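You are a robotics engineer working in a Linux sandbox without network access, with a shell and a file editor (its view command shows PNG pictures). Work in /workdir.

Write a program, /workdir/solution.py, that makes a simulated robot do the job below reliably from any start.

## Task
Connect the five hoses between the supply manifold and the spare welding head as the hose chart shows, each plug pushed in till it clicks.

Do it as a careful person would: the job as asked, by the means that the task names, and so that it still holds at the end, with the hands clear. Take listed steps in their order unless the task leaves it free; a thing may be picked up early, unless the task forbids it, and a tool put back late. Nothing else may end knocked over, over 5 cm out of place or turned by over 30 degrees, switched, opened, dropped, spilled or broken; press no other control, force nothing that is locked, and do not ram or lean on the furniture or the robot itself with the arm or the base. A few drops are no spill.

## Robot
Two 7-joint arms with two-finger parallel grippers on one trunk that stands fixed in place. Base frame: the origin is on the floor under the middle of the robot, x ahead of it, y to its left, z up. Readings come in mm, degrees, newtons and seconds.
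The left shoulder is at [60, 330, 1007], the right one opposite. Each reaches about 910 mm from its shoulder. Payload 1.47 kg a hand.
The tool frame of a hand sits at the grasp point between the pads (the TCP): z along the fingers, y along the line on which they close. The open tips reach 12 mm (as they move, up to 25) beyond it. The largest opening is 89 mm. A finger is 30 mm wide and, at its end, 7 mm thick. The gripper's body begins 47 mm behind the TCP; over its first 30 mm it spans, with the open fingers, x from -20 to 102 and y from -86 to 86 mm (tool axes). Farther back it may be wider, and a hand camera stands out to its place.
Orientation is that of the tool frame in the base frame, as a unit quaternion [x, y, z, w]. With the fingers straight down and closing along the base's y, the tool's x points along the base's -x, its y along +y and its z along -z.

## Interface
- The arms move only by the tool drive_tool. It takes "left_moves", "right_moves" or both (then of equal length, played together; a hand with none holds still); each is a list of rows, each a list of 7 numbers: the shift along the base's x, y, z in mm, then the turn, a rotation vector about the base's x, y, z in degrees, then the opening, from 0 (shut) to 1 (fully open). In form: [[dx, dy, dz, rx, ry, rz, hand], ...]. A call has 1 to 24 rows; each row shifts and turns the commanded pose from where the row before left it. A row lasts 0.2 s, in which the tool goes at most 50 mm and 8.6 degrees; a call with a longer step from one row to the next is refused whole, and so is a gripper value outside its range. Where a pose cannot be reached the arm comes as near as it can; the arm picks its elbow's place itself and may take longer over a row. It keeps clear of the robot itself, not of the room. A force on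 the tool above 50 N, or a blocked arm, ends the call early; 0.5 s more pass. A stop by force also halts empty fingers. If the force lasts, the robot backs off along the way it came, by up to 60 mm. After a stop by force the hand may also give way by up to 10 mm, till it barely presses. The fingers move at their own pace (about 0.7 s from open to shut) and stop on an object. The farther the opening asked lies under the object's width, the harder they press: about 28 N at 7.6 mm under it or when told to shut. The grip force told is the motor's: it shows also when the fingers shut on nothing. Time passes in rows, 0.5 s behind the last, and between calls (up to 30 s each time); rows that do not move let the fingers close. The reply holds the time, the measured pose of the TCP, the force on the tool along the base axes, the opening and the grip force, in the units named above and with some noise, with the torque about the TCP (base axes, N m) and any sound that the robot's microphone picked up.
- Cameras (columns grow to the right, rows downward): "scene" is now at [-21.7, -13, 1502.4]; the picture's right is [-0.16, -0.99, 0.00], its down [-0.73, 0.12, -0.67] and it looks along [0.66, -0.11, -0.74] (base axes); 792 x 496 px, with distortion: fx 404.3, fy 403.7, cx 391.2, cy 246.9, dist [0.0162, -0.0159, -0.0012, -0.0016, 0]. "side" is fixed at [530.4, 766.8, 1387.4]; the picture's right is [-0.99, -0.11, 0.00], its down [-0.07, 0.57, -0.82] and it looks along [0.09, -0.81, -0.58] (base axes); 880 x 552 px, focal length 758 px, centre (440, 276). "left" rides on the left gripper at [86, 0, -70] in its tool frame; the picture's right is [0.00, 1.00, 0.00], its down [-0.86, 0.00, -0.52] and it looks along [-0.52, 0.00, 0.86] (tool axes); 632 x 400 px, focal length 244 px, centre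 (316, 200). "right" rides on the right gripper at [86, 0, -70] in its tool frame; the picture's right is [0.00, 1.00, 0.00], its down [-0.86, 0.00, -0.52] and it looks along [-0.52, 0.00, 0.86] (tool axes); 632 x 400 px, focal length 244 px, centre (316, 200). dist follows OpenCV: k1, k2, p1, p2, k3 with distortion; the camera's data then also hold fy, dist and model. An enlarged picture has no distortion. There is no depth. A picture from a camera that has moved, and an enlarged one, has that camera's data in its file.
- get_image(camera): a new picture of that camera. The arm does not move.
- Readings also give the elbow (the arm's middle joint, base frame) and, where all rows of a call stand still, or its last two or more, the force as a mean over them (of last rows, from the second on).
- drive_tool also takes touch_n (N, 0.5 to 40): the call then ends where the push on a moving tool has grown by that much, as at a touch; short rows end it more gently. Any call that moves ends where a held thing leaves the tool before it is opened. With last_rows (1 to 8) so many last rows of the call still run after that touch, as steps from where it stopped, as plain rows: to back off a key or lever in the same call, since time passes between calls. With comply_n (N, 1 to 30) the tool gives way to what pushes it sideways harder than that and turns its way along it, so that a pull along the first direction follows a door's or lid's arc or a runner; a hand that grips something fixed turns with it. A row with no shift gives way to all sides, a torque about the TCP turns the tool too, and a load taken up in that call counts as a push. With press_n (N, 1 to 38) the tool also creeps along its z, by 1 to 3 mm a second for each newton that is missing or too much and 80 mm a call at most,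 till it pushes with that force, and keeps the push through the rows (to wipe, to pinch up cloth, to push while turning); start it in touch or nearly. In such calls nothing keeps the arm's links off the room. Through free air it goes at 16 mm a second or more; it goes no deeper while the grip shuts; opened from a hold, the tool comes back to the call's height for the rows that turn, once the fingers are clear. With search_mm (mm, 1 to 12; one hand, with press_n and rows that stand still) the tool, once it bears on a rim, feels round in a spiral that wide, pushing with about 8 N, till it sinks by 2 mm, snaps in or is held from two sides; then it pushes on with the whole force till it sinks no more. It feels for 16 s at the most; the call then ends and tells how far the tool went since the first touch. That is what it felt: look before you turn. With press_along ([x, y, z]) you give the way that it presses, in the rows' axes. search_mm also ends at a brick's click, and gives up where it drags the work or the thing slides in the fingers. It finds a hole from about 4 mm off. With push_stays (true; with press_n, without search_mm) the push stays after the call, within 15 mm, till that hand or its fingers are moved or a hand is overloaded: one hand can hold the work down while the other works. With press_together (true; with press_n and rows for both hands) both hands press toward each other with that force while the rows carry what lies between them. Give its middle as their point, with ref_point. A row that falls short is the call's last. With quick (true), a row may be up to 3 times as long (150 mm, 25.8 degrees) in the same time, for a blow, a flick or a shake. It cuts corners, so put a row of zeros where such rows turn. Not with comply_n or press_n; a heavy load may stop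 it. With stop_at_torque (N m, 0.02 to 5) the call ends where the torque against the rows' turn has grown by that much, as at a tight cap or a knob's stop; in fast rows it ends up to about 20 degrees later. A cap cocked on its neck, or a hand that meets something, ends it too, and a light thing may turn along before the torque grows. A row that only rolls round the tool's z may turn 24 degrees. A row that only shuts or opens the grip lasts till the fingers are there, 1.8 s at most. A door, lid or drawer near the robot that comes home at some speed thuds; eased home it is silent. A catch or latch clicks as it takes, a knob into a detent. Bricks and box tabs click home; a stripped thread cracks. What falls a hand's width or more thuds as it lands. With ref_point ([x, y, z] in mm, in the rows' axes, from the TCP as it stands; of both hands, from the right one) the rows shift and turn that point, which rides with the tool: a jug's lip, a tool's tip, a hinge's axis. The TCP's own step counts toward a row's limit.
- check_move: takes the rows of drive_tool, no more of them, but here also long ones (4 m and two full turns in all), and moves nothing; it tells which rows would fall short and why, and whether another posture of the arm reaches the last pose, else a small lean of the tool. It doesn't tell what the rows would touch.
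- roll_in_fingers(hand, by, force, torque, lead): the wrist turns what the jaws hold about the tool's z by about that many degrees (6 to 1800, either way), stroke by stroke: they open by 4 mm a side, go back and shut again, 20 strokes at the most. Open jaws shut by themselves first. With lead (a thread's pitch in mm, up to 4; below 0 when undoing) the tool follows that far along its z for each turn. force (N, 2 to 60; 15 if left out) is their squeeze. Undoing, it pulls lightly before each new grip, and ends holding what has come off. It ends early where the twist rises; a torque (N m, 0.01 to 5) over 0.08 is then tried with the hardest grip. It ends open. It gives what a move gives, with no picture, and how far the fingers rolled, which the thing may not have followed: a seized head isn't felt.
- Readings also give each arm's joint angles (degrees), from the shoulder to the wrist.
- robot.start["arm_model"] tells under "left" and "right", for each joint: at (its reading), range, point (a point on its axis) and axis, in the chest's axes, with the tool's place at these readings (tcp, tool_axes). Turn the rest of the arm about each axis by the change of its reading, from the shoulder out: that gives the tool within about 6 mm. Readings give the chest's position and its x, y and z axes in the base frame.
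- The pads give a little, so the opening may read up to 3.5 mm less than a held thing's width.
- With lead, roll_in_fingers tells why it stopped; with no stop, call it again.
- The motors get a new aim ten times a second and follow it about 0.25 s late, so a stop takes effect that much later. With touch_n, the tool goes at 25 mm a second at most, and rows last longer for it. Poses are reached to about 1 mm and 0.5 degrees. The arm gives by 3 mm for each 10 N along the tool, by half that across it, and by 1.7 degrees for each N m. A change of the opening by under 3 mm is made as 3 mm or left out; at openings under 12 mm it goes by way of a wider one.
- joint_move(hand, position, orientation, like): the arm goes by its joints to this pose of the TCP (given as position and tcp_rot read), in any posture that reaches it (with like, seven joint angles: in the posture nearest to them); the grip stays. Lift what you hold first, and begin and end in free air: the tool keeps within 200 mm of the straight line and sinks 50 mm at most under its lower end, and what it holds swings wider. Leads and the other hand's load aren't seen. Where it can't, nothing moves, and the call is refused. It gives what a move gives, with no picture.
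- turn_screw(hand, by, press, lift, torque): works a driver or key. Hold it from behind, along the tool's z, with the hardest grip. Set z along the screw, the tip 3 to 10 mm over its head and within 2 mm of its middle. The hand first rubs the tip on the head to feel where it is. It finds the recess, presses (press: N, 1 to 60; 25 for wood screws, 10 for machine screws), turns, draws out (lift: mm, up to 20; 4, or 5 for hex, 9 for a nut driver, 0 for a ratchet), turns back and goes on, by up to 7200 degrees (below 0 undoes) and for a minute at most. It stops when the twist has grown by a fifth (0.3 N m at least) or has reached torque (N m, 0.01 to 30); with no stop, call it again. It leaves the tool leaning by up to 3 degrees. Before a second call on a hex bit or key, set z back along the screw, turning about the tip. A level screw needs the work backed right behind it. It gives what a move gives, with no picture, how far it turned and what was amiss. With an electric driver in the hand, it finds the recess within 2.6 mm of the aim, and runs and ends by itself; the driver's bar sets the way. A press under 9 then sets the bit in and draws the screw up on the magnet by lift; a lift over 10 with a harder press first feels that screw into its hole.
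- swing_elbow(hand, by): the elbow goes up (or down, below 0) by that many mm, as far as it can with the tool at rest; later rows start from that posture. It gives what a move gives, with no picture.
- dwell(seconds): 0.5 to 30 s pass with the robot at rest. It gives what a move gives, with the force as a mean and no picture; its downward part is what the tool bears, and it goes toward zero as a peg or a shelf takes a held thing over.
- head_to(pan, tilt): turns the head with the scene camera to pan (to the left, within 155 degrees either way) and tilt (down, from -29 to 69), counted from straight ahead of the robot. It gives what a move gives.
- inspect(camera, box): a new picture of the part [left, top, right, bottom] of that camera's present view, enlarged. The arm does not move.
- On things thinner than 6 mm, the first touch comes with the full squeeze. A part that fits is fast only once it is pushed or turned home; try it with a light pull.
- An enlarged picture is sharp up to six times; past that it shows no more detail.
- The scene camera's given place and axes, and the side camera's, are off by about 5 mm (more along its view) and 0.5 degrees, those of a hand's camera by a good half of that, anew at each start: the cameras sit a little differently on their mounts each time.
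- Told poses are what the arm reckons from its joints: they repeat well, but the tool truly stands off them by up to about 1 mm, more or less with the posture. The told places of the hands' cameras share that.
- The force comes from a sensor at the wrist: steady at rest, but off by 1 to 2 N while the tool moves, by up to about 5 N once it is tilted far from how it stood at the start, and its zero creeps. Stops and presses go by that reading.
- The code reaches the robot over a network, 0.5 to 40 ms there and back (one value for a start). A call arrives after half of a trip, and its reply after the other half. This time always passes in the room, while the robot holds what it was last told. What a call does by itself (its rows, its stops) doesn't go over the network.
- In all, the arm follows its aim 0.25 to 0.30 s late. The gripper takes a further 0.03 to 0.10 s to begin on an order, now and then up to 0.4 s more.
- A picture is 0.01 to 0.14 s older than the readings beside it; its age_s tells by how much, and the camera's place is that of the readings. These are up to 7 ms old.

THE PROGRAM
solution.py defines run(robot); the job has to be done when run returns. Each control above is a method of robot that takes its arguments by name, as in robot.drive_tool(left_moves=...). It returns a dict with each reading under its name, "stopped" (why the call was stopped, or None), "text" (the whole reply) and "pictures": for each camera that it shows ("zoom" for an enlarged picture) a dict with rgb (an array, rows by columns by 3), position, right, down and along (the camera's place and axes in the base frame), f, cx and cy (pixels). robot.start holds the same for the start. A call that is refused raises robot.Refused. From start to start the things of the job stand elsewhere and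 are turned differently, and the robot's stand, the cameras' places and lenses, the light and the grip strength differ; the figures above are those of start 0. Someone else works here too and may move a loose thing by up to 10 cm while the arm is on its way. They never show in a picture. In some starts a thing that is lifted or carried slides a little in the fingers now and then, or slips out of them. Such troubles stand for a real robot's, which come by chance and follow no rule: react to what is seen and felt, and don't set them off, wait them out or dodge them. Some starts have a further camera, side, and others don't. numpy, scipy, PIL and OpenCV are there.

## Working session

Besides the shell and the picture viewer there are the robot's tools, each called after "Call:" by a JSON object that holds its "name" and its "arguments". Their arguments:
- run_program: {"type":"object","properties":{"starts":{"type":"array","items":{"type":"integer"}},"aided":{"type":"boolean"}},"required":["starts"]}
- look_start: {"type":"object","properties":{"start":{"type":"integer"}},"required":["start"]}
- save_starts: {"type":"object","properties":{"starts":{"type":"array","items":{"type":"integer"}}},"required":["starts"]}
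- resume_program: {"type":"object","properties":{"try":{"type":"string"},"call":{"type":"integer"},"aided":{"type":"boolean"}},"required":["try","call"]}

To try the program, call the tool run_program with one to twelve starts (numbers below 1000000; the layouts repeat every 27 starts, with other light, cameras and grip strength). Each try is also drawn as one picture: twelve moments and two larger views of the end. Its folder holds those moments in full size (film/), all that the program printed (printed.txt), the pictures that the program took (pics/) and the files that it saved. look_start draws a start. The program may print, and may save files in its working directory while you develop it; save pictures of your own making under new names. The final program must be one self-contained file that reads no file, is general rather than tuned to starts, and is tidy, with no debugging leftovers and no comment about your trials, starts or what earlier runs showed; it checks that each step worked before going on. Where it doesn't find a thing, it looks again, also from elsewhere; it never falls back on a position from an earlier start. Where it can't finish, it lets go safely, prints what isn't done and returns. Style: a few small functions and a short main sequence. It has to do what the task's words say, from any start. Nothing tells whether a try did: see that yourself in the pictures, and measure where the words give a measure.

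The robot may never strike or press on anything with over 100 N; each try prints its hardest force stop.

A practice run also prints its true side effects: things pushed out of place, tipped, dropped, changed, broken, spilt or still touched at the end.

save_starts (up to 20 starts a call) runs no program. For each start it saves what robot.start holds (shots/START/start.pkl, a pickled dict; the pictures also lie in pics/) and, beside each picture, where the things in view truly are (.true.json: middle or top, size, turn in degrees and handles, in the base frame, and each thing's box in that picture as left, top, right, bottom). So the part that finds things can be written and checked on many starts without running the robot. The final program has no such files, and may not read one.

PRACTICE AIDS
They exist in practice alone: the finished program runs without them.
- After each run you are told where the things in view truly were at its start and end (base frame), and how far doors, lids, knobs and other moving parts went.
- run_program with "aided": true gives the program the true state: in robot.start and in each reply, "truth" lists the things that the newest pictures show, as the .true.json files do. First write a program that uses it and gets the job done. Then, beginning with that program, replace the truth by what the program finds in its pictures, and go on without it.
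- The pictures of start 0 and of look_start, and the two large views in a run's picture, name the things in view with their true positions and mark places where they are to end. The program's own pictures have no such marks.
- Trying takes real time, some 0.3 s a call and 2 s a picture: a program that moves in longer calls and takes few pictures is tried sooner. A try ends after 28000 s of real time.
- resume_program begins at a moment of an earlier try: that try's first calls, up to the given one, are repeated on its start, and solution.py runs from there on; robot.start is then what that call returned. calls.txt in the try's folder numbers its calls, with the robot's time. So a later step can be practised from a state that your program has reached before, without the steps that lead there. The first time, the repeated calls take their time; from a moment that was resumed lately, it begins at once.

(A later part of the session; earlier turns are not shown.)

```bash
cd /workdir; grep -v '^      \.' runs/014_start0/printed.txt | cut -c1-230
```

```text
  #8 t14 find_rows -> [[733.5 222.  798. ], [ 744. -156.  798.]]
  #10 t16 camera_error -> [-0.5   1.25 -0.75]
  #10 t16 fit_ports -> Block([725.76 219.59 798.06] yaw -0.26)
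  #12 t18 fit_ports -> Block([725.49 219.95 797.98] yaw -0.18)
  #14 t19 stereo [[725.86, 316.2, 797.72], [725.88, 268.17, 797.55], [725.76, 220.0, 797.52], [725.67, 171.93, 797.41], [725.55, 123.85, 797.37]]
  #14 t19 fit_ports -> Block([725.59 220.07 797.76] yaw -0.15)
  #16 t23 fit_ports -> Block([730.48 222.12 808.24] yaw 0.29)
  #18 t26 camera_error -> [ 2.25  0.   -1.75]
  #18 t26 fit_ports -> Block([ 725.58 -160.72  798.74] yaw -0.09)
  #20 t28 fit_ports -> Block([ 725.8  -160.47  798.6 ] yaw -0.13)
  #22 t30 stereo [[726.11, -64.24, 798.29], [726.06, -112.3, 798.22], [726.03, -160.32, 798.11], [725.99, -208.48, 798.0], [725.95, -256.65, 797.94]]
  #22 t30 fit_ports -> Block([ 725.89 -160.35  798.35] yaw -0.11)
  #24 t34 fit_ports -> Block([ 733.84 -157.86  807.12] yaw 0.30)
  #26 t34 best_spot -> Spot(0.0 yellow right [585. -72. 743.] az96 Plug([572.  20. 747.] [-0.131, 0.991, 0.0] 1.05))
  #32 t48 pick_hose -> Spot(0.0 yellow right [585. -71. 743.] az98 Plug([570.96  22.17 747.  ] [-0.131, 0.991, 0.0] 1.05))
  #36 t63 present_plug -> [653.92  -0.3  920.97]
  #38 t66 fit_sleeve -> Plug([657.57   4.77 920.68] [0.999, -0.036, 0.013] 1.00)
  #40 t67 fit_sleeve -> Plug([657.39   4.33 924.57] [1.0, -0.03, -0.0] 0.91)
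  #40 t67 triangulate -> Plug([657.66   4.33 919.43] [0.999, -0.03, 0.03] 0.01)
  #46 t78 take_plug -> Plug([ 9.3   0.58 14.69] [0.866, -0.0, 0.5] 0.01)
  #49 t87 fit_sleeve -> Plug([673.52 125.32 789.33] [1.0, -0.008, -0.0] 0.96)
  #49 t87 recheck_plug -> Plug([ 3.   -0.26 22.03] [0.866, 0.007, 0.501] 0.96)
setback: the yellow plug does not find its port
  #92 t171 best_spot -> Spot(0.7 yellow left [552. 140. 743.] az75 Plug([574. 228. 747.] [0.259, 0.966, 0.0] 1.02))
  #98 t186 pick_hose -> Spot(0.7 yellow left [547. 139. 743.] az72 Plug([571.54 230.42 747.  ] [0.259, 0.966, 0.0] 1.01))
  #102 t199 present_plug -> [654.3    0.28 918.57]
  #104 t202 fit_sleeve -> Plug([657.74  -6.11 924.49] [1.0, 0.016, 0.006] 0.91)
  #106 t204 fit_sleeve -> Plug([657.93  -3.11 926.59] [0.999, 0.034, 0.0] 0.96)
  #106 t204 triangulate -> Plug([658.32  -2.96 915.63] [0.998, 0.035, -0.047] 0.13)
  #112 t214 take_plug -> Plug([10.33 -1.08 15.15] [0.868, 0.001, 0.497] 0.13)
  #115 t226 fit_sleeve -> Plug([ 674.05 -209.25  794.68] [1.0, 0.005, -0.002] 0.70)
  #115 t226 recheck_plug -> Plug([ 6.35 -0.25 18.25] [0.868, -0.009, 0.497] 0.70)
setback: the yellow plug does not find its port
  #158 t308 best_spot -> Spot(2.0 yellow right [ 625. -150.  743.] az-31 Plug([ 718. -216.  747.] [0.793, -0.609, 0.0] 1.02))
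  #164 t322 pick_hose -> Spot(1.5 yellow right [ 623. -151.  743.] az-34 Plug([ 707.36 -212.26  747.  ] [0.793, -0.609, 0.0] 1.03))
  #168 t335 present_plug -> [654.87  -0.22 918.46]
  #170 t338 fit_sleeve -> Plug([660.85 -10.93 914.25] [0.995, -0.095, -0.015] 1.00)
  #172 t340 fit_sleeve -> Plug([660.87 -12.31 920.68] [0.995, -0.098, 0.0] 1.00)
  #172 t340 triangulate -> Plug([661.27 -12.35 910.95] [0.995, -0.098, -0.022] 0.31)
  #178 t351 take_plug -> Plug([ 8.93  0.51 15.6 ] [0.866, 0.003, 0.5] 0.31)
  #181 t361 fit_sleeve -> Plug([673.4  124.51 788.44] [1.0, 0.002, -0.0] 0.78)
  #181 t361 recheck_plug -> Plug([ 1.72 -0.07 22.2 ] [0.866, 0.001, 0.5] 0.78)
setback: the plug did not click
  #203 t399 best_spot -> Spot(3.9 red right [ 657. -235.  743.] az72 Plug([ 638. -110.  747.] [-0.5, 0.866, 0.0] 1.05))
  #209 t412 pick_hose -> Spot(4.1 red right [ 657. -234.  743.] az70 Plug([ 637.46 -108.79  747.  ] [-0.5, 0.866, 0.0] 1.05))
  #213 t427 present_plug -> [655.72   1.18 919.36]
setback: the red plug is not seen in the air
  #223 t449 best_spot -> Spot(1.6 red right [617. -76. 743.] az10 Plug([684. -36. 747.] [0.793, 0.609, 0.0] 1.04))
  #229 t462 pick_hose -> Spot(1.6 red right [615. -75. 743.] az13 Plug([682.8  -36.03 747.  ] [0.793, 0.609, 0.0] 1.03))
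  #232 t472 present_plug -> [654.6   -0.15 920.25]
setback: the red plug is not seen in the air
  #242 t496 best_spot -> Spot(2.8 red left [581.   2. 743.] az10 Plug([640.  36. 747.] [0.793, 0.609, 0.0] 0.98))
  #248 t510 pick_hose -> Spot(2.6 red left [562.   3. 743.] az13 Plug([629.11  35.59 747.  ] [0.866, 0.5, 0.0] 0.95))
  #251 t520 present_plug -> [654.97   0.95 920.54]
  #253 t524 fit_sleeve -> Plug([656.73  19.01 933.22] [0.991, 0.137, 0.003] 0.78)
  #255 t526 fit_sleeve -> Plug([656.9   24.29 932.01] [0.983, 0.186, 0.001] 0.48)
  #255 t526 triangulate -> Plug([657.26  24.55 922.35] [0.977, 0.187, -0.1] 0.01)
  #261 t537 take_plug -> Plug([ 9.08  0.61 15.68] [0.866, 0.002, 0.499] 0.01)
  #264 t546 fit_sleeve -> Plug([ 673.66 -111.23  792.58] [1.0, 0.013, -0.003] 0.78)
  #264 t546 recheck_plug -> Plug([ 4.34  0.03 19.1 ] [0.866, -0.013, 0.499] 0.78)
setback: the red plug does not find its port
  #307 t630 best_spot -> Spot(3.2 red right [ 621. -130.  743.] az-8 Plug([ 696. -112.  747.] [0.924, 0.383, 0.0] 1.03))
  #313 t644 pick_hose -> Spot(3.3 red right [ 621. -129.  743.] az-6 Plug([ 692.75 -113.57  747.  ] [0.924, 0.383, 0.0] 1.03))
  #316 t654 present_plug -> [655.24  -1.03 919.84]
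  #318 t658 fit_sleeve -> Plug([647.29  15.5  920.51] [0.913, 0.408, -0.007] 0.52)
setback: the red plug is not seen in the air
  #328 t679 best_spot -> Spot(3.9 red left [592. -56. 743.] az7 Plug([666. -20. 747.] [0.793, 0.609, 0.0] 1.01))
  #334 t695 pick_hose -> Spot(4.0 red left [588. -54. 743.] az5 Plug([663.55 -20.14 747.  ] [0.793, 0.609, 0.0] 1.01))
  #337 t704 present_plug -> [655.19   1.27 919.78]
  #339 t708 fit_sleeve -> Plug([659.11  -0.16 923.19] [0.999, 0.037, 0.014] 0.83)
  #341 t710 fit_sleeve -> Plug([658.9    1.   932.76] [1.0, 0.005, -0.0] 0.43)
  #341 t710 triangulate -> Plug([659.32   1.01 920.09] [0.995, 0.005, 0.099] 0.08)
  #347 t720 take_plug -> Plug([ 9.18 -0.72 14.93] [0.866, 0.003, 0.5] 0.08)
  #350 t729 fit_sleeve -> Plug([ 673.89 -112.66  795.  ] [1.0, -0.004, 0.005] 0.52)
  #350 t729 recheck_plug -> Plug([ 8.58 -0.34 14.36] [0.866, 0.009, 0.5] 0.52)
setback: the plug did not click
  #368 t757 best_spot -> Spot(0.4 green left [614.  64. 743.] az-81 Plug([616.  -8. 747.] [-0.0, -1.0, 0.0] 1.05))
  #374 t772 pick_hose -> Spot(0.3 green left [611.  68. 743.] az-86 Plug([612.49  -5.99 747.  ] [-0.0, -1.0, 0.0] 1.05))
  #378 t786 present_plug -> [653.41  -0.26 921.65]
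  #380 t789 fit_sleeve -> Plug([655.29  -2.74 921.3 ] [1.0, -0.026, -0.01] 1.00)
  #382 t790 fit_sleeve -> Plug([653.66   0.15 951.86] [1.0, 0.017, 0.002] 0.78)
  #382 t790 triangulate -> Plug([655.5    0.82 911.53] [0.991, 0.019, -0.132] 0.47)
  #388 t800 take_plug -> Plug([ 8.89  0.07 16.01] [0.866, 0.007, 0.5] 0.47)
  #391 t811 fit_sleeve -> Plug([ 675.03 -161.14  804.16] [1.0, -0.007, -0.001] 0.48)
  #391 t811 recheck_plug -> Plug([11.23  0.03 10.43] [0.866, 0.005, 0.5] 0.48)
green hose clicked into ARGON
  #410 t849 best_spot -> Spot(0.0 green right [629. -13. 743.] az12 Plug([720.  10. 747.] [0.966, 0.259, 0.0] 1.05))
  #416 t863 pick_hose -> Spot(0.1 green right [623. -12. 743.] az10 Plug([715.22   9.38 747.  ] [0.966, 0.259, 0.0] 1.04))
  #419 t874 present_plug -> [655.28   0.36 920.15]
  #421 t877 fit_sleeve -> Plug([658.78   4.36 914.02] [0.998, 0.056, -0.02] 1.00)
  #423 t879 fit_sleeve -> Plug([658.78   2.1  915.25] [1.0, -0.02, 0.0] 0.74)
  #423 t879 triangulate -> Plug([659.25   2.01 907.28] [0.972, -0.022, -0.235] 0.01)
  #429 t890 take_plug -> Plug([10.1  -0.25 16.46] [0.865, -0.002, 0.501] 0.01)
  #433 t907 fit_sleeve -> Plug([674.91 316.78 801.61] [1.0, -0.015, -0.003] 0.48)
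  #433 t907 recheck_plug -> Plug([ 8.92 -0.16 15.43] [0.865, 0.011, 0.501] 0.48)
green hose clicked into NOZZLE
  #445 t928 best_spot -> Spot(4.2 yellow left [592. 143. 743.] az-19 Plug([676. 112. 747.] [0.924, -0.383, 0.0] 0.99))
setback: something is in the way of the yellow hose
  #455 t945 best_spot -> Spot(6.9 yellow left [586. 145. 743.] az-19 Plug([674. 112. 747.] [0.924, -0.383, 0.0] 1.02))
setback: the fingers closed to 0.0 mm instead of on the yellow hose
  #467 t964 best_spot -> Spot(7.2 red left [560. -63. 743.] az-8 Plug([672. -20. 747.] [0.793, 0.609, 0.0] 0.96))
  #473 t978 pick_hose -> Spot(7.5 red left [557. -60. 743.] az-7 Plug([668.31 -19.21 747.  ] [0.793, 0.609, 0.0] 1.03))
  #476 t988 present_plug -> [656.1    0.3  919.77]
  #478 t991 fit_sleeve -> Plug([659.15  -2.35 906.27] [0.989, -0.147, -0.006] 0.83)
  #480 t992 fit_sleeve -> Plug([659.82   2.8  900.84] [0.999, 0.043, 0.001] 0.91)
  #480 t992 triangulate -> Plug([660.06   3.07 890.73] [0.863, 0.049, -0.504] 0.33)
  #486 t1004 take_plug -> Plug([ 8.82 -0.15 15.39] [0.865, -0.001, 0.502] 0.33)
setback: the right hand did not arrive (stopped in row 7 (right hand): the force on the tool changed by as much as was asked; the commanded pose now lies on the row's line, as far along as the tool got)
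  #495 t1022 best_spot -> Spot(7.2 blue left [614. 174. 743.] az-60 None)
setback: something is in the way of the blue hose
  #505 t1039 best_spot -> Spot(7.6 red right [ 621. -147.  743.] az-13 Plug([ 708. -138.  747.] [0.991, 0.131, 0.0] 0.94))
  #511 t1051 pick_hose -> Spot(7.6 red right [ 572. -130.  743.] az7 Plug([688.65 -94.84 747.  ] [1.0, 0.0, 0.0] 0.90))
  #514 t1060 present_plug -> [656.12  -0.17 920.71]
  #516 t1064 fit_sleeve -> Plug([653.7  -26.58 884.59] [0.964, -0.265, 0.003] 1.00)
  #518 t1066 fit_sleeve -> Plug([653.84 -31.02 881.52] [0.931, -0.366, 0.0] 1.00)
  #518 t1066 triangulate -> Plug([654.11 -31.09 874.37] [0.904, -0.353, -0.241] 0.29)
  #525 t1078 take_plug -> Plug([ 9.52  0.32 15.59] [0.865, -0.001, 0.501] 0.29)
  #529 t1092 fit_sleeve -> Plug([675.31 221.03 798.43] [1.0, -0.012, 0.001] 0.52)
  #529 t1092 recheck_plug -> Plug([ 9.11 -0.18 15.23] [0.865, 0.01, 0.501] 0.52)
red hose clicked into COOL OUT
  #539 t1110 best_spot -> Spot(11.3 red right [620. -40. 743.] az-53 None)
setback: no place to grip the red hose where it was seen
  #545 t1119 best_spot -> Spot(12.9 red left [560.  24. 743.] az-38 None)
  #551 t1134 pick_hose -> Spot(13.1 red left [550.  16. 743.] az-45 None)
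setback: the left hand did not arrive (stopped in row 9 (left hand): the force on the tool changed by as much as was asked; the commanded pose now lies on the row's line, as far along as the tool got)
  #559 t1147 best_spot -> Spot(14.1 red left [532. 130. 743.] az38 None)
  #565 t1160 pick_hose -> Spot(14.1 red left [532. 132. 743.] az38 None)
not done: blue hose to COOL IN
not done: blue hose to WATER OUT
not done: red hose to WATER BACK
not done: yellow hose to CROSS JET
not done: yellow hose to JET AIR
not done: white hose to PURGE
not done: white hose to DRY AIR
END calls 570 clock 1171.3 real 2331
```

View /workdir/runs/014_start0/film.png

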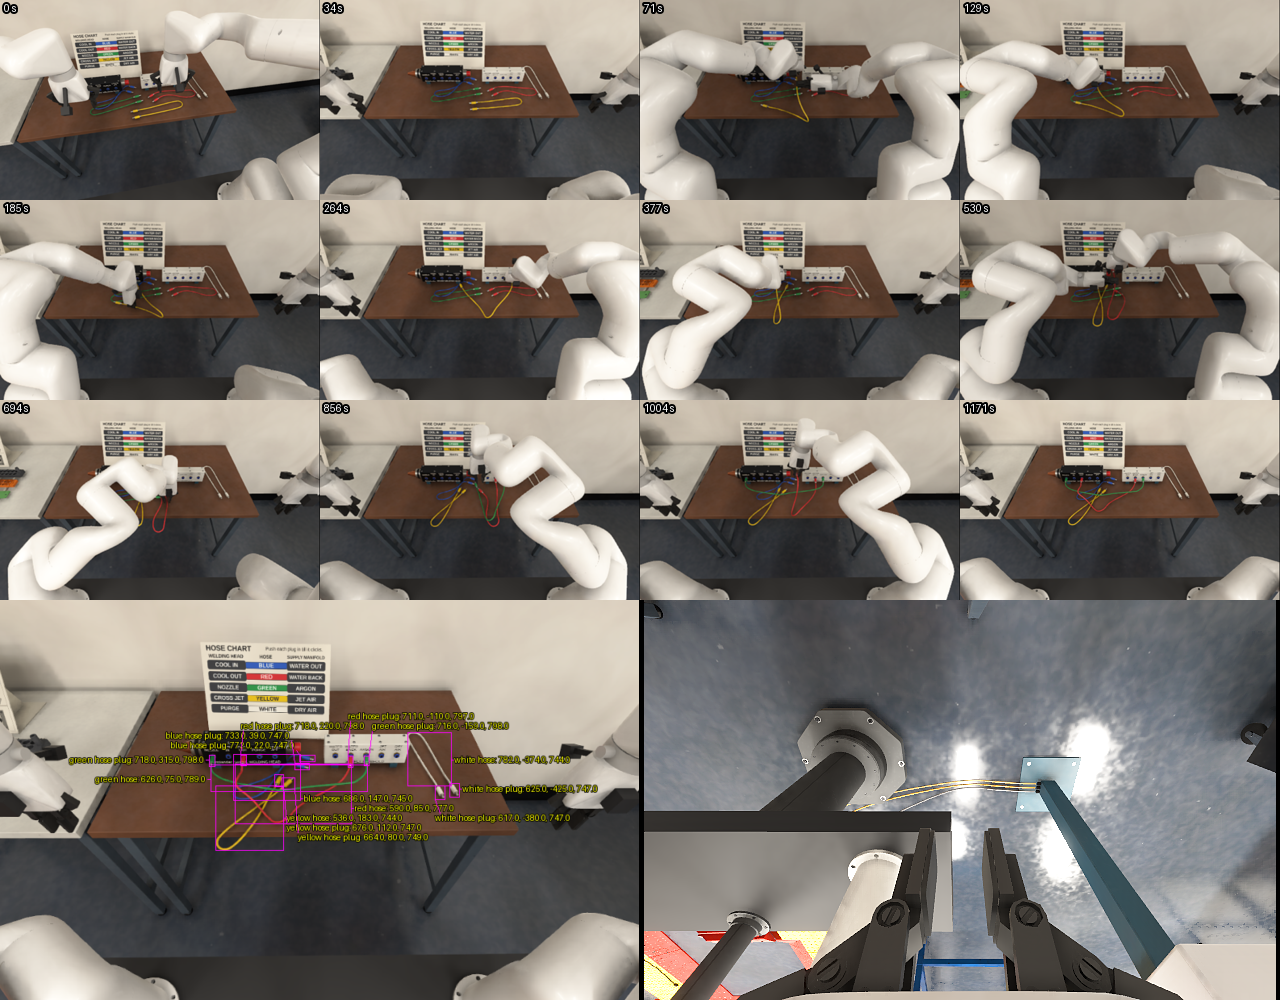

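```bash
cd /workdir && f=runs/014_start0/printed.txt; p(){ awk -v a=$1 -v b=$2 '/^      \./{n=substr($1,2)+0; if(n>=a&&n<=b)print}' $f | sed "s/the force on the tool changed.*/TOUCH/; s/stopped in row/row/; s/^ *//" | cut -c1-210; }; p 27 54; echo; p 179 196; echo; p 348 362; echo;  p 389 406; echo; p 433 441
```

```text
.27 t40 r n14 d[240.1 463.2 -82.1] -> [580.8, -18.0, 918.7] F[-0.3, 0.0, 0.1] gap23.6 q[47, 30, -20, 86, 11, 66, -71] 
.28 get_image {'camera': 'right'} p11 
.29 t41 r n2 d[  4.2 -53.  -28.7] -> [584.7, -70.8, 889.5] F[-0.1, 0.1, -0.2] gap23.6 q[43, 27, -20, 95, 11, 59, -79] 
.30 t43 r n5 d[  0.3  -0.2 -84.5] -> [585.0, -71.4, 804.5] F[0.0, 0.0, -0.2] gap23.6 q[43, 35, -20, 99, 15, 49, -81] 
.31 t47 r n24 d[ -0.    0.4 -43.9] T4 -> [585.6, -71.1, 765.5] F[-0.4, 0.1, 0.6] gap23.6 q[42, 39, -18, 99, 16, 44, -82] ['row 21 (right hand): TOUCH
.32 t48 r n1 d[0. 0. 0.] -> [585.7, -71.1, 765.4] F[0.0, 0.1, -0.1] gap5.6 q[42, 39, -18, 99, 16, 44, -82] 
.33 t50 r n3 d[ 0.  0. 25.] T12 -> [585.1, -71.8, 789.8] F[-0.1, 0.0, -0.3] gap5.6 q[42, 36, -18, 99, 15, 47, -81] 
.34 t54 r n8 d[ 0.  21.5 70.2] T12 -> [585.9, -49.9, 861.1] F[0.0, 0.3, -0.6] gap5.6 q[43, 31, -19, 94, 12, 57, -77] 
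.35 t59 r n24 d[-13.9  20.3  30.2] T12 -> [571.0, -30.5, 892.0] F[0.3, 0.0, -0.6] gap5.6 q[19, 41, -10, 83, 57, 87, -52] 
.36 t63 r n13 d[-7.5 11.  16.3] T12 -> [563.3, -18.4, 908.8] F[-0.1, -0.1, -0.4] gap5.6 q[11, 32, -2, 113, 96, 80, -72] 
.37 t66 l n13 d[ 264.7 -404.6   11.7] -> [604.5, 74.3, 1012.2] F[-0.4, 0.0, 0.0] gap35.6 q[19, 7, 10, 111, -24, 38, 45] 
.38 inspect {'camera': 'left', 'box': [320, 85, 498, 274]} p12 [('y', [664.0, 4.0, 917.0], 90)]
.39 t67 l n2 d[  3.6 -69.5  -0.1] -> [609.0, 6.1, 1011.6] F[0.2, -0.1, 0.4] gap35.6 q[25, 15, 11, 100, -30, 44, 53] 
.40 inspect {'camera': 'left', 'box': [229, 88, 405, 276]} p13 [('y', [664.0, 4.0, 917.0], 90)]
.41 t68 l n3 d[  6.4   8.6 -41.9] -> [614.8, 13.6, 970.8] F[-0.2, -0.2, 0.4] gap35.6 q[19, 14, 12, 112, -24, 23, 50] 
.42 t70 l n7 d[ 26.7  -7.2 -43. ] -> [642.1, 6.7, 928.3] F[-0.1, -0.1, 0.2] gap35.6 q[21, 22, 9, 107, -28, 20, 52] 
.43 t71 l n1 d[0. 0. 0.] -> [642.1, 6.8, 926.8] F[0.0, -0.3, 0.2] gap13.9 q[21, 23, 9, 107, -28, 20, 53] 
.44 t72 r n1 d[0. 0. 0.] -> [562.9, -18.8, 908.7] F[-0.1, -0.1, -0.2] gap29.4 q[11, 32, -2, 113, 96, 80, -72] 
.45 t74 r n5 d[ -2.7 -89.6   7.8] -> [560.5, -109.3, 916.4] F[0.0, 0.1, -0.2] gap29.4 q[5, 30, -8, 115, 89, 90, -72] 
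.46 t78 r n13 d[-220.5 -370.7   83.6] -> [339.3, -480.3, 998.7] F[-0.1, 0.1, 0.2] gap29.4 q[-14, -32, -12, 140, -6, 71, -22] 
.47 t84 l n13 d[ 17.8 118.  -51. ] T12 -> [660.1, 125.2, 876.3] F[0.0, -0.2, 0.4] gap13.9 q[17, 23, 2, 113, -33, 18, 48] 
.48 t87 l n8 d[ -0.2  -0.4 -70.5] T12 -> [659.9, 125.1, 806.9] F[0.1, -0.2, 0.1] gap13.9 q[22, 31, -5, 112, -40, 10, 56] 
.49 inspect {'camera': 'left', 'box': [262, 160, 366, 298]} p14 [('y', [681.0, 125.0, 795.0], 87)]
.50 t88 l n4 d[17.8 -1.3  8.4] -> [678.0, 124.8, 814.4] F[0.0, -0.2, -0.1] gap13.9 q[20, 33, -2, 108, -38, 12, 53] 
.51 t92 l n19 d[13.2 -1.   0.9] T9 -> [682.5, 123.2, 815.1] F[-0.5, -0.4, 0.1] gap13.9 q[19, 34, -2, 107, -37, 13, 52] ['row 14 (left hand): TOUCH
.52 t92 l n1 d[-1.8  0.   0. ] -> [681.5, 122.9, 815.0] F[0.0, -0.3, 0.1] gap13.9 q[20, 33, -2, 108, -37, 13, 52] 
.53 t96 l n19 d[ 9.7  0.2 -1. ] T9 -> [682.4, 123.1, 815.0] F[-0.7, -0.4, 0.0] gap13.9 q[19, 34, -2, 107, -37, 13, 52] ['row 15 (left hand): TOUCH
.54 t97 l n1 d[-1.7  0.   0. ] -> [681.5, 123.3, 814.9] F[0.0, -0.4, -0.1] gap13.9 q[20, 33, -2, 108, -37, 13, 52] 

.179 t358 l n15 d[ 13.6 133.5 -43.3] T12 -> [659.4, 125.6, 876.1] F[0.1, -0.2, -0.1] gap13.6 q[-120, -30, 139, 114, 19, 16, 11] 
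.180 t361 l n7 d[  0.4  -0.9 -69.3] T12 -> [660.8, 124.3, 806.8] F[0.0, -0.4, -0.1] gap13.6 q[-127, -37, 148, 114, 25, 8, 7] 
.181 inspect {'camera': 'left', 'box': [263, 160, 366, 297]} p26 [('y', [682.0, 125.0, 799.0], 90)]
.182 t362 l n5 d[17.9 -0.2  9.3] -> [678.6, 124.6, 816.9] F[-0.1, -0.3, 0.1] gap13.6 q[-130, -38, 149, 110, 25, 10, 6] 
.183 t366 l n19 d[13.6 -0.5 -0.8] T9 -> [682.6, 123.2, 815.7] F[-0.9, -0.2, -0.1] gap13.6 q[-130, -39, 149, 109, 25, 10, 6] ['row 13 (left hand): TOUCH
.184 t366 l n1 d[-0.9  0.   0. ] -> [681.6, 123.3, 815.4] F[0.1, -0.4, -0.2] gap13.6 q[-130, -39, 149, 109, 25, 10, 6] 
.185 t369 l n19 d[10.6  0.  -0.6] T9 -> [682.7, 123.6, 815.3] F[-1.0, -0.1, 0.0] gap13.6 q[-130, -39, 149, 109, 25, 10, 6] ['row 11 (left hand): TOUCH
.186 t370 l n1 d[-1.  0.  0.] -> [681.8, 123.3, 815.1] F[0.1, -0.2, 0.0] gap13.6 q[-130, -39, 149, 109, 25, 10, 6] 
.187 t374 l n19 d[10.4  0.   2.3] T9 -> [691.0, 123.6, 817.3] F[-5.7, 0.3, 1.6] gap13.6 q[-131, -40, 149, 107, 26, 12, 6] 
.188 t377 l n24 d[21.6 -0.1  0. ] T26 -> [691.3, 123.2, 817.1] F[-3.4, -0.4, 0.9] gap13.6 q[-130, -40, 149, 106, 26, 13, 6] ['row 13 (left hand): TOUCH
.189 t378 l n3 d[0. 0. 0.] -> [691.2, 123.5, 817.0] F[-2.9, 0.0, 0.1] gap13.6 q[-131, -40, 149, 106, 26, 12, 5] 
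.190 t380 l n1 d[0. 0. 0.] -> [692.2, 123.5, 818.1] F[0.0, -0.2, -0.1] gap22.3 q[-131, -40, 149, 106, 26, 12, 5] 
.191 t381 l n3 d[-12.   0.   0.] -> [679.5, 124.1, 818.0] F[0.1, -0.2, -0.2] gap22.3 q[-129, -38, 149, 109, 26, 11, 5] 
.192 t382 l n1 d[0. 0. 0.] -> [679.5, 124.2, 818.1] F[0.0, -0.2, -0.1] gap0.0 q[-129, -38, 149, 109, 26, 11, 5] 
.193 t387 l n24 d[21.6 -0.1  0. ] T26 -> [699.8, 124.2, 817.8] F[-5.3, 0.5, 1.8] gap0.0 q[-132, -41, 149, 104, 26, 13, 4] 
.194 t388 l n3 d[-0.8  0.   0. ] -> [699.7, 124.2, 817.8] F[-3.0, 0.2, 0.8] gap0.0 q[-132, -41, 149, 104, 26, 13, 4] 
.195 t389 l n1 d[0. 0. 0.] -> [700.6, 123.6, 817.9] F[0.0, -0.2, 0.2] gap22.0 q[-132, -41, 149, 104, 26, 12, 4] 
.196 t391 l n3 d[-12.   0.   0.] -> [688.0, 124.0, 817.6] F[0.1, -0.3, 0.0] gap22.0 q[-130, -39, 149, 108, 27, 11, 4] 

.348 t726 r n13 d[  17.4 -111.7  -49.9] T12 -> [659.8, -113.2, 877.2] F[0.6, -0.2, 1.1] gap13.6 q[-20, 32, 46, 108, -66, 34, 68] 
.349 t729 r n8 d[  0.8   0.2 -70.5] T12 -> [660.1, -113.0, 806.7] F[0.5, 0.0, 0.7] gap13.6 q[-14, 40, 39, 107, -78, 30, 78] 
.350 inspect {'camera': 'right', 'box': [262, 158, 368, 298]} p51 [('r', [681.0, -112.0, 800.0], 87)]
.351 t731 r n4 d[17.3  0.3 -0.2] -> [677.4, -112.6, 806.8] F[0.5, -0.3, 0.6] gap13.6 q[-14, 42, 39, 103, -77, 31, 75] 
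.352 t735 r n19 d[13.5 -0.2 -0.3] T9 -> [687.7, -112.7, 806.3] F[-7.5, -2.3, 2.4] gap13.6 q[-14, 44, 39, 100, -76, 32, 73] 
.353 t739 r n24 d[21.6 -0.   0. ] T26 -> [692.9, -112.3, 805.7] F[1.7, 0.4, 0.7] gap13.6 q[-13, 45, 39, 99, -75, 32, 72] ['row 15 (right hand): TOUCH
.354 t740 r n3 d[0. 0. 0.] -> [692.7, -112.4, 805.7] F[3.1, 0.8, 0.7] gap13.6 q[-13, 45, 39, 99, -75, 32, 72] 
.355 t741 r n1 d[0. 0. 0.] -> [692.7, -112.6, 806.7] F[0.5, -0.2, 0.6] gap22.0 q[-13, 45, 39, 99, -74, 32, 72] 
.356 t742 r n3 d[-12.   0.   0.] -> [680.3, -112.9, 806.6] F[0.6, -0.2, 0.8] gap22.0 q[-13, 43, 38, 102, -75, 31, 74] 
.357 t743 r n1 d[0. 0. 0.] -> [680.3, -112.9, 806.5] F[0.8, -0.1, 0.8] gap13.9 q[-13, 43, 39, 102, -75, 31, 74] 
.358 t746 r n24 d[21.6 -0.   0. ] T26 -> [681.8, -112.2, 805.1] F[0.8, 0.0, 0.6] gap13.9 q[-13, 43, 38, 102, -75, 31, 73] ['row 15 (right hand): TOUCH
.359 t747 r n3 d[-0.  0.  0.] -> [681.7, -112.3, 805.2] F[0.8, -0.2, 0.7] gap13.9 q[-13, 43, 38, 102, -75, 31, 74] 
.360 t748 r n1 d[0. 0. 0.] -> [682.2, -113.0, 806.5] F[0.4, -0.1, 0.7] gap22.3 q[-13, 43, 38, 102, -76, 30, 75] 
.361 t750 r n3 d[-12.   0.   0.] -> [670.4, -113.1, 806.2] F[0.5, -0.3, 0.8] gap22.3 q[-13, 41, 38, 105, -76, 30, 76] 
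.362 t751 r n1 d[0. 0. 0.] -> [670.5, -112.9, 806.3] F[0.7, 0.2, 0.8] gap13.6 q[-13, 41, 38, 105, -76, 30, 76] 

.389 t808 r n17 d[  19.  -159.2  -45. ] T12 -> [659.5, -160.6, 879.1] F[0.6, 0.3, 0.8] gap13.6 q[-125, -26, 142, 117, 19, 14, 6] 
.390 t811 r n8 d[  0.7   0.3 -71.3] T12 -> [660.1, -161.1, 807.6] F[0.7, -0.2, 0.8] gap13.6 q[-135, -34, 153, 117, 23, 5, 3] 
.391 inspect {'camera': 'right', 'box': [262, 158, 367, 296]} p57 [('r', [713.0, -112.0, 798.0], 91), ('g', [680.0, -161.0, 802.0], 93)]
.392 t812 r n4 d[16.9  0.8 -5.8] -> [676.7, -159.7, 801.7] F[0.6, -0.1, 0.7] gap13.6 q[-137, -36, 155, 113, 24, 6, 2] 
.393 t816 r n19 d[13.8 -0.6  0.1] T9 -> [684.7, -160.7, 801.5] F[0.0, -0.1, 0.9] gap13.6 q[-138, -38, 155, 111, 24, 7, 2] ['row 17 (right hand): TOUCH
.394 t817 r n2 d[-4.7  0.   0. ] -> [680.2, -160.7, 801.2] F[0.7, 0.0, 0.6] gap13.6 q[-138, -37, 155, 112, 24, 6, 2] 
.395 t821 r n19 d[10.3 -0.4 -0.7] T9 -> [684.6, -161.1, 801.0] F[0.8, -0.1, 0.4] gap13.6 q[-138, -38, 155, 111, 24, 7, 2] ['row 17 (right hand): TOUCH
.396 t822 r n2 d[-4.6  0.   0. ] -> [680.1, -161.1, 800.8] F[0.7, 0.1, 0.5] gap13.6 q[-138, -37, 155, 112, 24, 6, 2] 
.397 t826 r n19 d[10.4  0.   2.3] T9 -> [688.0, -160.8, 802.2] F[-6.0, -1.1, 0.7] gap13.6 q[-138, -38, 155, 110, 24, 8, 2] 
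.398 t830 r n24 d[21.6 -0.   0. ] T26 -> [696.2, -160.9, 802.6] F[0.7, -0.1, 0.6] gap13.6 q[-139, -39, 155, 108, 24, 10, 2] ['row 17 (right hand): TOUCH
.399 t832 r n3 d[0. 0. 0.] -> [696.2, -160.9, 802.5] F[1.5, 0.1, 0.7] gap13.6 q[-139, -39, 155, 108, 24, 9, 2] 
.400 t832 r n1 d[0. 0. 0.] -> [696.0, -160.6, 803.6] F[0.8, -0.1, 0.7] gap22.3 q[-139, -39, 155, 109, 25, 8, 2] 
.401 t834 r n3 d[-12.   0.   0.] -> [683.6, -161.0, 803.0] F[0.7, -0.2, 0.8] gap22.3 q[-137, -37, 155, 112, 25, 6, 1] 
.402 t834 r n1 d[0. 0. 0.] -> [683.7, -161.0, 803.2] F[1.0, 0.0, 0.8] gap13.6 q[-137, -37, 155, 112, 25, 6, 1] 
.403 t839 r n24 d[21.6 -0.   0. ] T26 -> [690.0, -160.5, 801.2] F[0.4, -0.1, 0.7] gap13.6 q[-138, -39, 154, 109, 25, 8, 1] ['heard: snap', 'row 20 (right hand): TOUCH
.404 t841 r n3 d[-0.1  0.   0. ] -> [689.9, -160.5, 801.8] F[1.2, 0.4, -1.0] gap13.6 q[-138, -38, 154, 110, 25, 8, 1] 
.405 t843 r n1 d[0. 0. 0.] -> [689.8, -160.6, 802.3] F[1.0, -0.1, 0.6] gap24.5 q[-138, -38, 154, 110, 25, 8, 1] 
.406 t844 r n4 d[-34.9  -0.1  60.7] -> [654.9, -160.9, 863.3] F[0.6, 0.0, 0.9] gap24.5 q[-126, -28, 143, 118, 21, 12, 5] 

.433 inspect {'camera': 'left', 'box': [262, 156, 366, 294]} p63 [('r', [712.0, -112.0, 797.0], 92), ('g', [681.0, 317.0, 802.0], 92), ('g', [718.0, -159.0, 798.0], 91)]
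.434 t908 l n4 d[17.5 -0.8 -1.1] -> [676.0, 315.5, 806.4] F[0.1, -0.5, 0.2] gap13.6 q[-143, -36, 148, 114, 68, 12, -50] 
.435 t912 l n19 d[13.9  0.3  0.2] T9 -> [682.0, 316.1, 806.1] F[0.0, -0.4, 0.6] gap13.6 q[-143, -36, 147, 113, 68, 12, -49] ['row 14 (left hand): TOUCH
.436 t912 l n1 d[-2.6  0.   0. ] -> [679.9, 316.0, 807.1] F[0.2, -0.7, 0.8] gap13.6 q[-143, -36, 147, 113, 68, 12, -49] 
.437 t917 l n19 d[10.  -0.9 -1.8] T9 -> [686.7, 315.5, 803.6] F[-7.4, -1.0, 0.5] gap13.6 q[-143, -38, 146, 112, 67, 13, -48] 
.438 t922 l n24 d[21.6 -0.1  0. ] T26 -> [695.7, 315.6, 803.5] F[-4.6, -0.4, 1.2] gap13.6 q[-143, -39, 146, 110, 66, 15, -46] ['heard: snap', 'row 21 (left hand): TOUCH
.439 t923 l n3 d[0. 0. 0.] -> [695.7, 315.5, 803.5] F[-2.4, -0.3, 0.7] gap13.6 q[-143, -39, 145, 110, 66, 15, -46] 
.440 t924 l n1 d[0. 0. 0.] -> [696.9, 315.9, 805.5] F[0.2, 0.0, 0.7] gap24.5 q[-143, -39, 146, 110, 67, 14, -47] 
.441 t925 l n4 d[-35.3  -0.   60.5] -> [661.2, 315.1, 865.5] F[0.2, -0.3, 0.5] gap24.5 q[-131, -28, 134, 120, 57, 16, -40] 
```

```bash
cd /workdir && ls && wc -l parts/* && cat build.sh && cat parts/10_base.py parts/20_ports.py
```

```text
__pycache__
build.sh
exp.py
explib.py
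geo.py
parts
pics
runs
shots
solution.py
start0
tmp
tools_m.py
  149 parts/10_base.py
   70 parts/20_ports.py
   77 parts/30_plugs.py
   84 parts/40_arm.py
  100 parts/50_cell.py
  232 parts/60_steps.py
   49 parts/90_dev.py
  761 total
#!/bin/bash
cd /workdir
if [ "$1" = final ]; then cat parts/[0-8]*.py > solution.py; else cat parts/[0-9]*.py > solution.py; fi
python3 -m py_compile solution.py && wc -l solution.py
"""Connect the five hoses between the welding head and the supply manifold.

For every hose end, one hand picks the hose off the table just behind the plug and holds the plug up.
The other hand takes the plug by its sleeve, feels it into its port and pushes till it clicks.
Lengths are in mm and angles in degrees, in the base frame unless said otherwise.
"""
from collections import namedtuple

import cv2
import numpy as np
from scipy import ndimage
from scipy.optimize import least_squares
from scipy.spatial.transform import Rotation

# The left hand serves the welding head, the right hand the manifold. Ports are listed from left to right.
PORT_LABELS = {"left": ["NOZZLE", "COOL IN", "COOL OUT", "PURGE", "CROSS JET"],
               "right": ["WATER OUT", "WATER BACK", "ARGON", "JET AIR", "DRY AIR"]}
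CHART = {"blue": {"left": "COOL IN", "right": "WATER OUT"},
         "red": {"left": "COOL OUT", "right": "WATER BACK"},
         "green": {"left": "NOZZLE", "right": "ARGON"},
         "yellow": {"left": "CROSS JET", "right": "JET AIR"},
         "white": {"left": "PURGE", "right": "DRY AIR"}}
SIDE = {"left": 1, "right": -1}
OTHER = {"left": "right", "right": "left"}

TABLE_Z = 740
TABLE_BROWN = np.array([95.0, 68.0, 54.0])
PORT_Z = TABLE_Z + 58
PORT_STEPS = 48 * np.arange(2, -3, -1)
SLEEVE_WIDTH, SLEEVE_LENGTH, TIP_LENGTH = 14, 28, 14
X, Y, Z = np.eye(3)

# Boxes round the solid parts of each block, from the mouth of its middle port: (inward, left, up).
SOLIDS = {"left": [((8, -131, -40), (82, 131, 42)), ((10, 131, -38), (80, 220, 38)), ((22, -186, -26), (68, -131, 24))],
          "right": [((8, -135, -40), (100, 135, 42))]}

FULL_OPEN = 89
FINGER_REACH = 25  # of the nearly shut fingertips beyond the TCP
ARM_REACH = 705  # from the shoulder, level, with the fingers pointing down
CAMERA_MOUNT = np.array([86.0, 0.0, -70.0])
HANDOVER = np.array([655.0, 0.0, 920.0])
PLUG_TILT = 30  # of the fingers while they hold a plug level
PLUG_SEAT = np.array([16.0, 0.0, -9.0])  # of the level sleeve from the TCP: its front end clears the fingers

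DRAG_COST = 6
WAIT = {"blue": 0, "red": 0, "yellow": 0, "white": 8, "green": 6}  # hoses that span other ports go on later
MAX_TRIES = 18

Block = namedtuple("Block", "mouths axis")  # of the five ports, and the way into them
Plug = namedtuple("Plug", "centre axis score")  # middle of the sleeve, direction of the tip
Spot = namedtuple("Spot", "cost colour hand point azimuth plug")  # where to grip a hose; no plug: only to drag it


class Setback(Exception):
    """A step did not work; the hands let go and the job goes on from a new look."""


# ---------------------------------------------------------------- geometry

def unit(v):
    return v / np.linalg.norm(v, axis=-1, keepdims=True)


def turn(axis, degrees):
    return Rotation.from_rotvec(axis * degrees, degrees=True)


def heading(degrees):
    a = np.radians(degrees)
    return np.stack([np.cos(a), np.sin(a), 0 * a], -1)


def bearing(v):
    return np.degrees(np.arctan2(v[..., 1], v[..., 0]))


def nearest_turn(degrees, to):
    return degrees + 360 * round((to - degrees) / 360)


def grid(*ranges):
    return np.stack(np.meshgrid(*ranges, indexing="ij"), -1).astype(float)


def level_patch(centre, half_x, half_y, step=2):
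    return centre + grid(np.arange(-half_x, half_x + 1, step), np.arange(-half_y, half_y + 1, step), [0])[:, :, 0]


def around(centre, axis, offsets, normal=Z):
    """Points at (along, across) offsets from each centre, in the plane of its axis square to the normal."""
    across = unit(np.cross(normal, axis))
    offsets = np.reshape(offsets, (-1, 2))
    return centre[..., None, :] + axis[..., None, :] * offsets[:, :1] + across[..., None, :] * offsets[:, 1:]


def tool(azimuth=0, tilt=0, roll=0):
    """Fingers down with the hand camera towards the azimuth; tilt swings the fingertips that way too."""
    return turn(Z, azimuth) * turn(X, roll) * turn(Y, -tilt) * turn(X, 180)


# ---------------------------------------------------------------- pictures

def ramp(value, low, high):
    return np.clip((value - low) / (high - low), 0, 1)


def colour_layers(rgb):
    """How much each pixel of a balanced picture looks like each hose, any hose, bare metal and the table."""
    r, g, b = np.moveaxis(rgb, -1, 0)
    low, high = rgb.min(-1), rgb.max(-1)
    grey = ramp(b / (r + 10), 0.64, 0.78) * ramp(low / (high + 10), 0.55, 0.7)
    layers = {"blue": ramp((b - np.maximum(r, g)) / (b + 25), 0.1, 0.28),
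              "green": ramp((g - np.maximum(r, b)) / (g + 25), 0.0, 0.18),
              "red": ramp((r - g - 1.5 * abs(g - b)) / (r + 25), 0.15, 0.36),
              "yellow": ramp((g - b - 1.5 * abs(r - g)) / (r + 25), 0.06, 0.24),
              "white": grey * ramp(low, 65, 100)}
    hose = np.maximum.reduce(list(layers.values()))
    return {**layers, "hose": hose, "metal": grey * ramp(low, 35, 60),
            "table": ramp((r - b) / (r + 25), 0.12, 0.22) * (1 - hose)}


class Picture:
    """A picture whose layers are read at points in space."""

    def __init__(self, data, shift=0):
        self.origin = np.array(data["position"]) + shift
        self.axes = np.array([data["right"], data["down"], data["along"]])
        self.f, self.middle = data["f"], np.array([data["cx"], data["cy"]]) - 0.5
        rgb = cv2.GaussianBlur(np.asarray(data["rgb"], np.float32), (0, 0), 0.7)
        self.layers = dict(zip("rgb", np.moveaxis(rgb, -1, 0)))
        table = grid(np.arange(480, 760, 5), np.arange(-520, 520, 5), [TABLE_Z])
        seen = np.stack([self.read(channel, table) for channel in "rgb"], -1).reshape(-1, 3)
        brown = seen[(seen[:, 0] > 1.25 * seen[:, 2] + 8) & (seen[:, 1] < 1.8 * seen[:, 2])]
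        if len(brown) > 20:
            rgb *= TABLE_BROWN / np.median(brown, 0)
        self.layers.update(colour_layers(rgb))

    def pixel(self, points):
        local = (points - self.origin) @ self.axes.T
        return self.middle + self.f * local[..., :2] / np.maximum(local[..., 2:], 1e-3)

    def box(self, points):
        """The part of the picture that holds these points."""
        pixels = np.clip(self.pixel(points).reshape(-1, 2), 0, self.layers["r"].shape[::-1])
        return [int(value) for value in (*pixels.min(0), *pixels.max(0))]

    def read(self, layer, points):
        columns, rows = np.moveaxis(self.pixel(points), -1, 0)
        return ndimage.map_coordinates(self.layers[layer], [rows, columns], order=1)


def camera_error(picture, position, rotation, gap):
    """How far the hand camera sits from its told place (tool axes), from the outline of the open fingers."""
    inner, outer = gap / 2, gap / 2 + 7.5
    edges = [((15, y, 12), X) for y in np.linspace(inner + 2.5, outer - 1.5, 8)]
    edges += [((x, inner, 10.5), -Y) for x in np.linspace(-12, 12, 8)]
    edges += [((15, outer, z), Y) for z in np.linspace(-6, 9, 8)]
    points, outward = (np.concatenate([part, np.multiply(part, [1, -1, 1])]) for part in zip(*edges))
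    best = np.zeros(3)
    for step in (1.0, 0.25):
        errors = best + grid(*[np.arange(-9, 10) * step] * 3).reshape(-1, 3)
        inside, outside = (position + rotation.apply(points + side * outward) - rotation.apply(errors)[:, None]
                           for side in (-0.7 * step, 0.7 * step))
        contrast = np.log((picture.read("r", outside) + 10) / (picture.read("r", inside) + 10))
        best = errors[np.argmax(np.tanh(2 * contrast).sum(1))]
    return best


def find_rows(pictures):
    """Rough middles of the rows of five blue collars that the pictures show, from left to right."""
    points = grid(np.arange(600, 880, 1.5), np.arange(-480, 480, 1.5), [PORT_Z])[:, :, 0]
    blue, table = (np.max([picture.read(layer, points) for picture in pictures], 0) for layer in ("blue", "table"))
    spots = np.minimum(ndimage.gaussian_filter(blue, 2.5), 0.6) - ndimage.uniform_filter(blue, (5, 31))
    spots = ndimage.maximum_filter(spots - ndimage.uniform_filter(table, (9, 31)), 3)
    rows = sum(np.roll(spots, round(step / 1.5), 1) for step in PORT_STEPS)
    found = []
    while rows.max() > 0.7:
        found.append(points.reshape(-1, 3)[rows.argmax()])
        rows[abs(points[..., 1] - found[-1][1]) < 260] = 0
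    return sorted(found[:2], key=lambda middle: -middle[1])


def bore_likeness(picture, places):
    """How much each place looks like a port's mouth: a dark bore in a bright rim in a blue collar."""
    circle = heading(np.arange(0, 360, 20.0))[:, [2, 0, 1]]
    places = places[..., None, :]
    rim, bore, core = (picture.read("b", places + radius * circle) for radius in (5.0, 3.5, 1.5))
    contrast = np.tanh(np.log((rim + 20) / ((bore + core) / 2 + 20))).mean(-1)
    return contrast * ramp(picture.read("blue", places + 7 * circle).mean(-1), 0.1, 0.5)


def find_bores(picture, rough):
    """Lines of sight (port index, origin, direction) to the bores of the row near a rough middle."""
    rows = level_patch(rough, 36, 20, 1).reshape(-1, 1, 3) + PORT_STEPS[:, None] * Y
    row = rows[np.clip(bore_likeness(picture, rows), 0, 1).sum(1).argmax()]
    for index, place in enumerate(row):
        for step in (0.5, 0.08):
            places = place + grid([0], *[np.arange(-10, 11) * step] * 2).reshape(-1, 3)
            likeness = bore_likeness(picture, places)
            place = places[likeness.argmax()]
        if likeness.max() > 0.3:
            yield index, picture.origin, unit(place - picture.origin)


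def fit_ports(pictures, rough):
    """The block whose row of ports lies near a rough place, or None if too few bores are clear."""
    sights = [sight for picture in pictures for sight in find_bores(picture, rough)]
    if len({k for k, _, _ in sights}) < 3:
        return None
    index, origins, rays = (np.array(column) for column in zip(*sights))

    def mouths(row):
        return row[:3] + PORT_STEPS[:, None] * heading(row[3] + 90)

    def misses(row):
        return np.cross(mouths(row)[index] - origins, rays).ravel()

    fit = least_squares(misses, [*rough, 0], loss="cauchy", f_scale=0.4)
    return Block(mouths(fit.x), heading(fit.x[3]))
```

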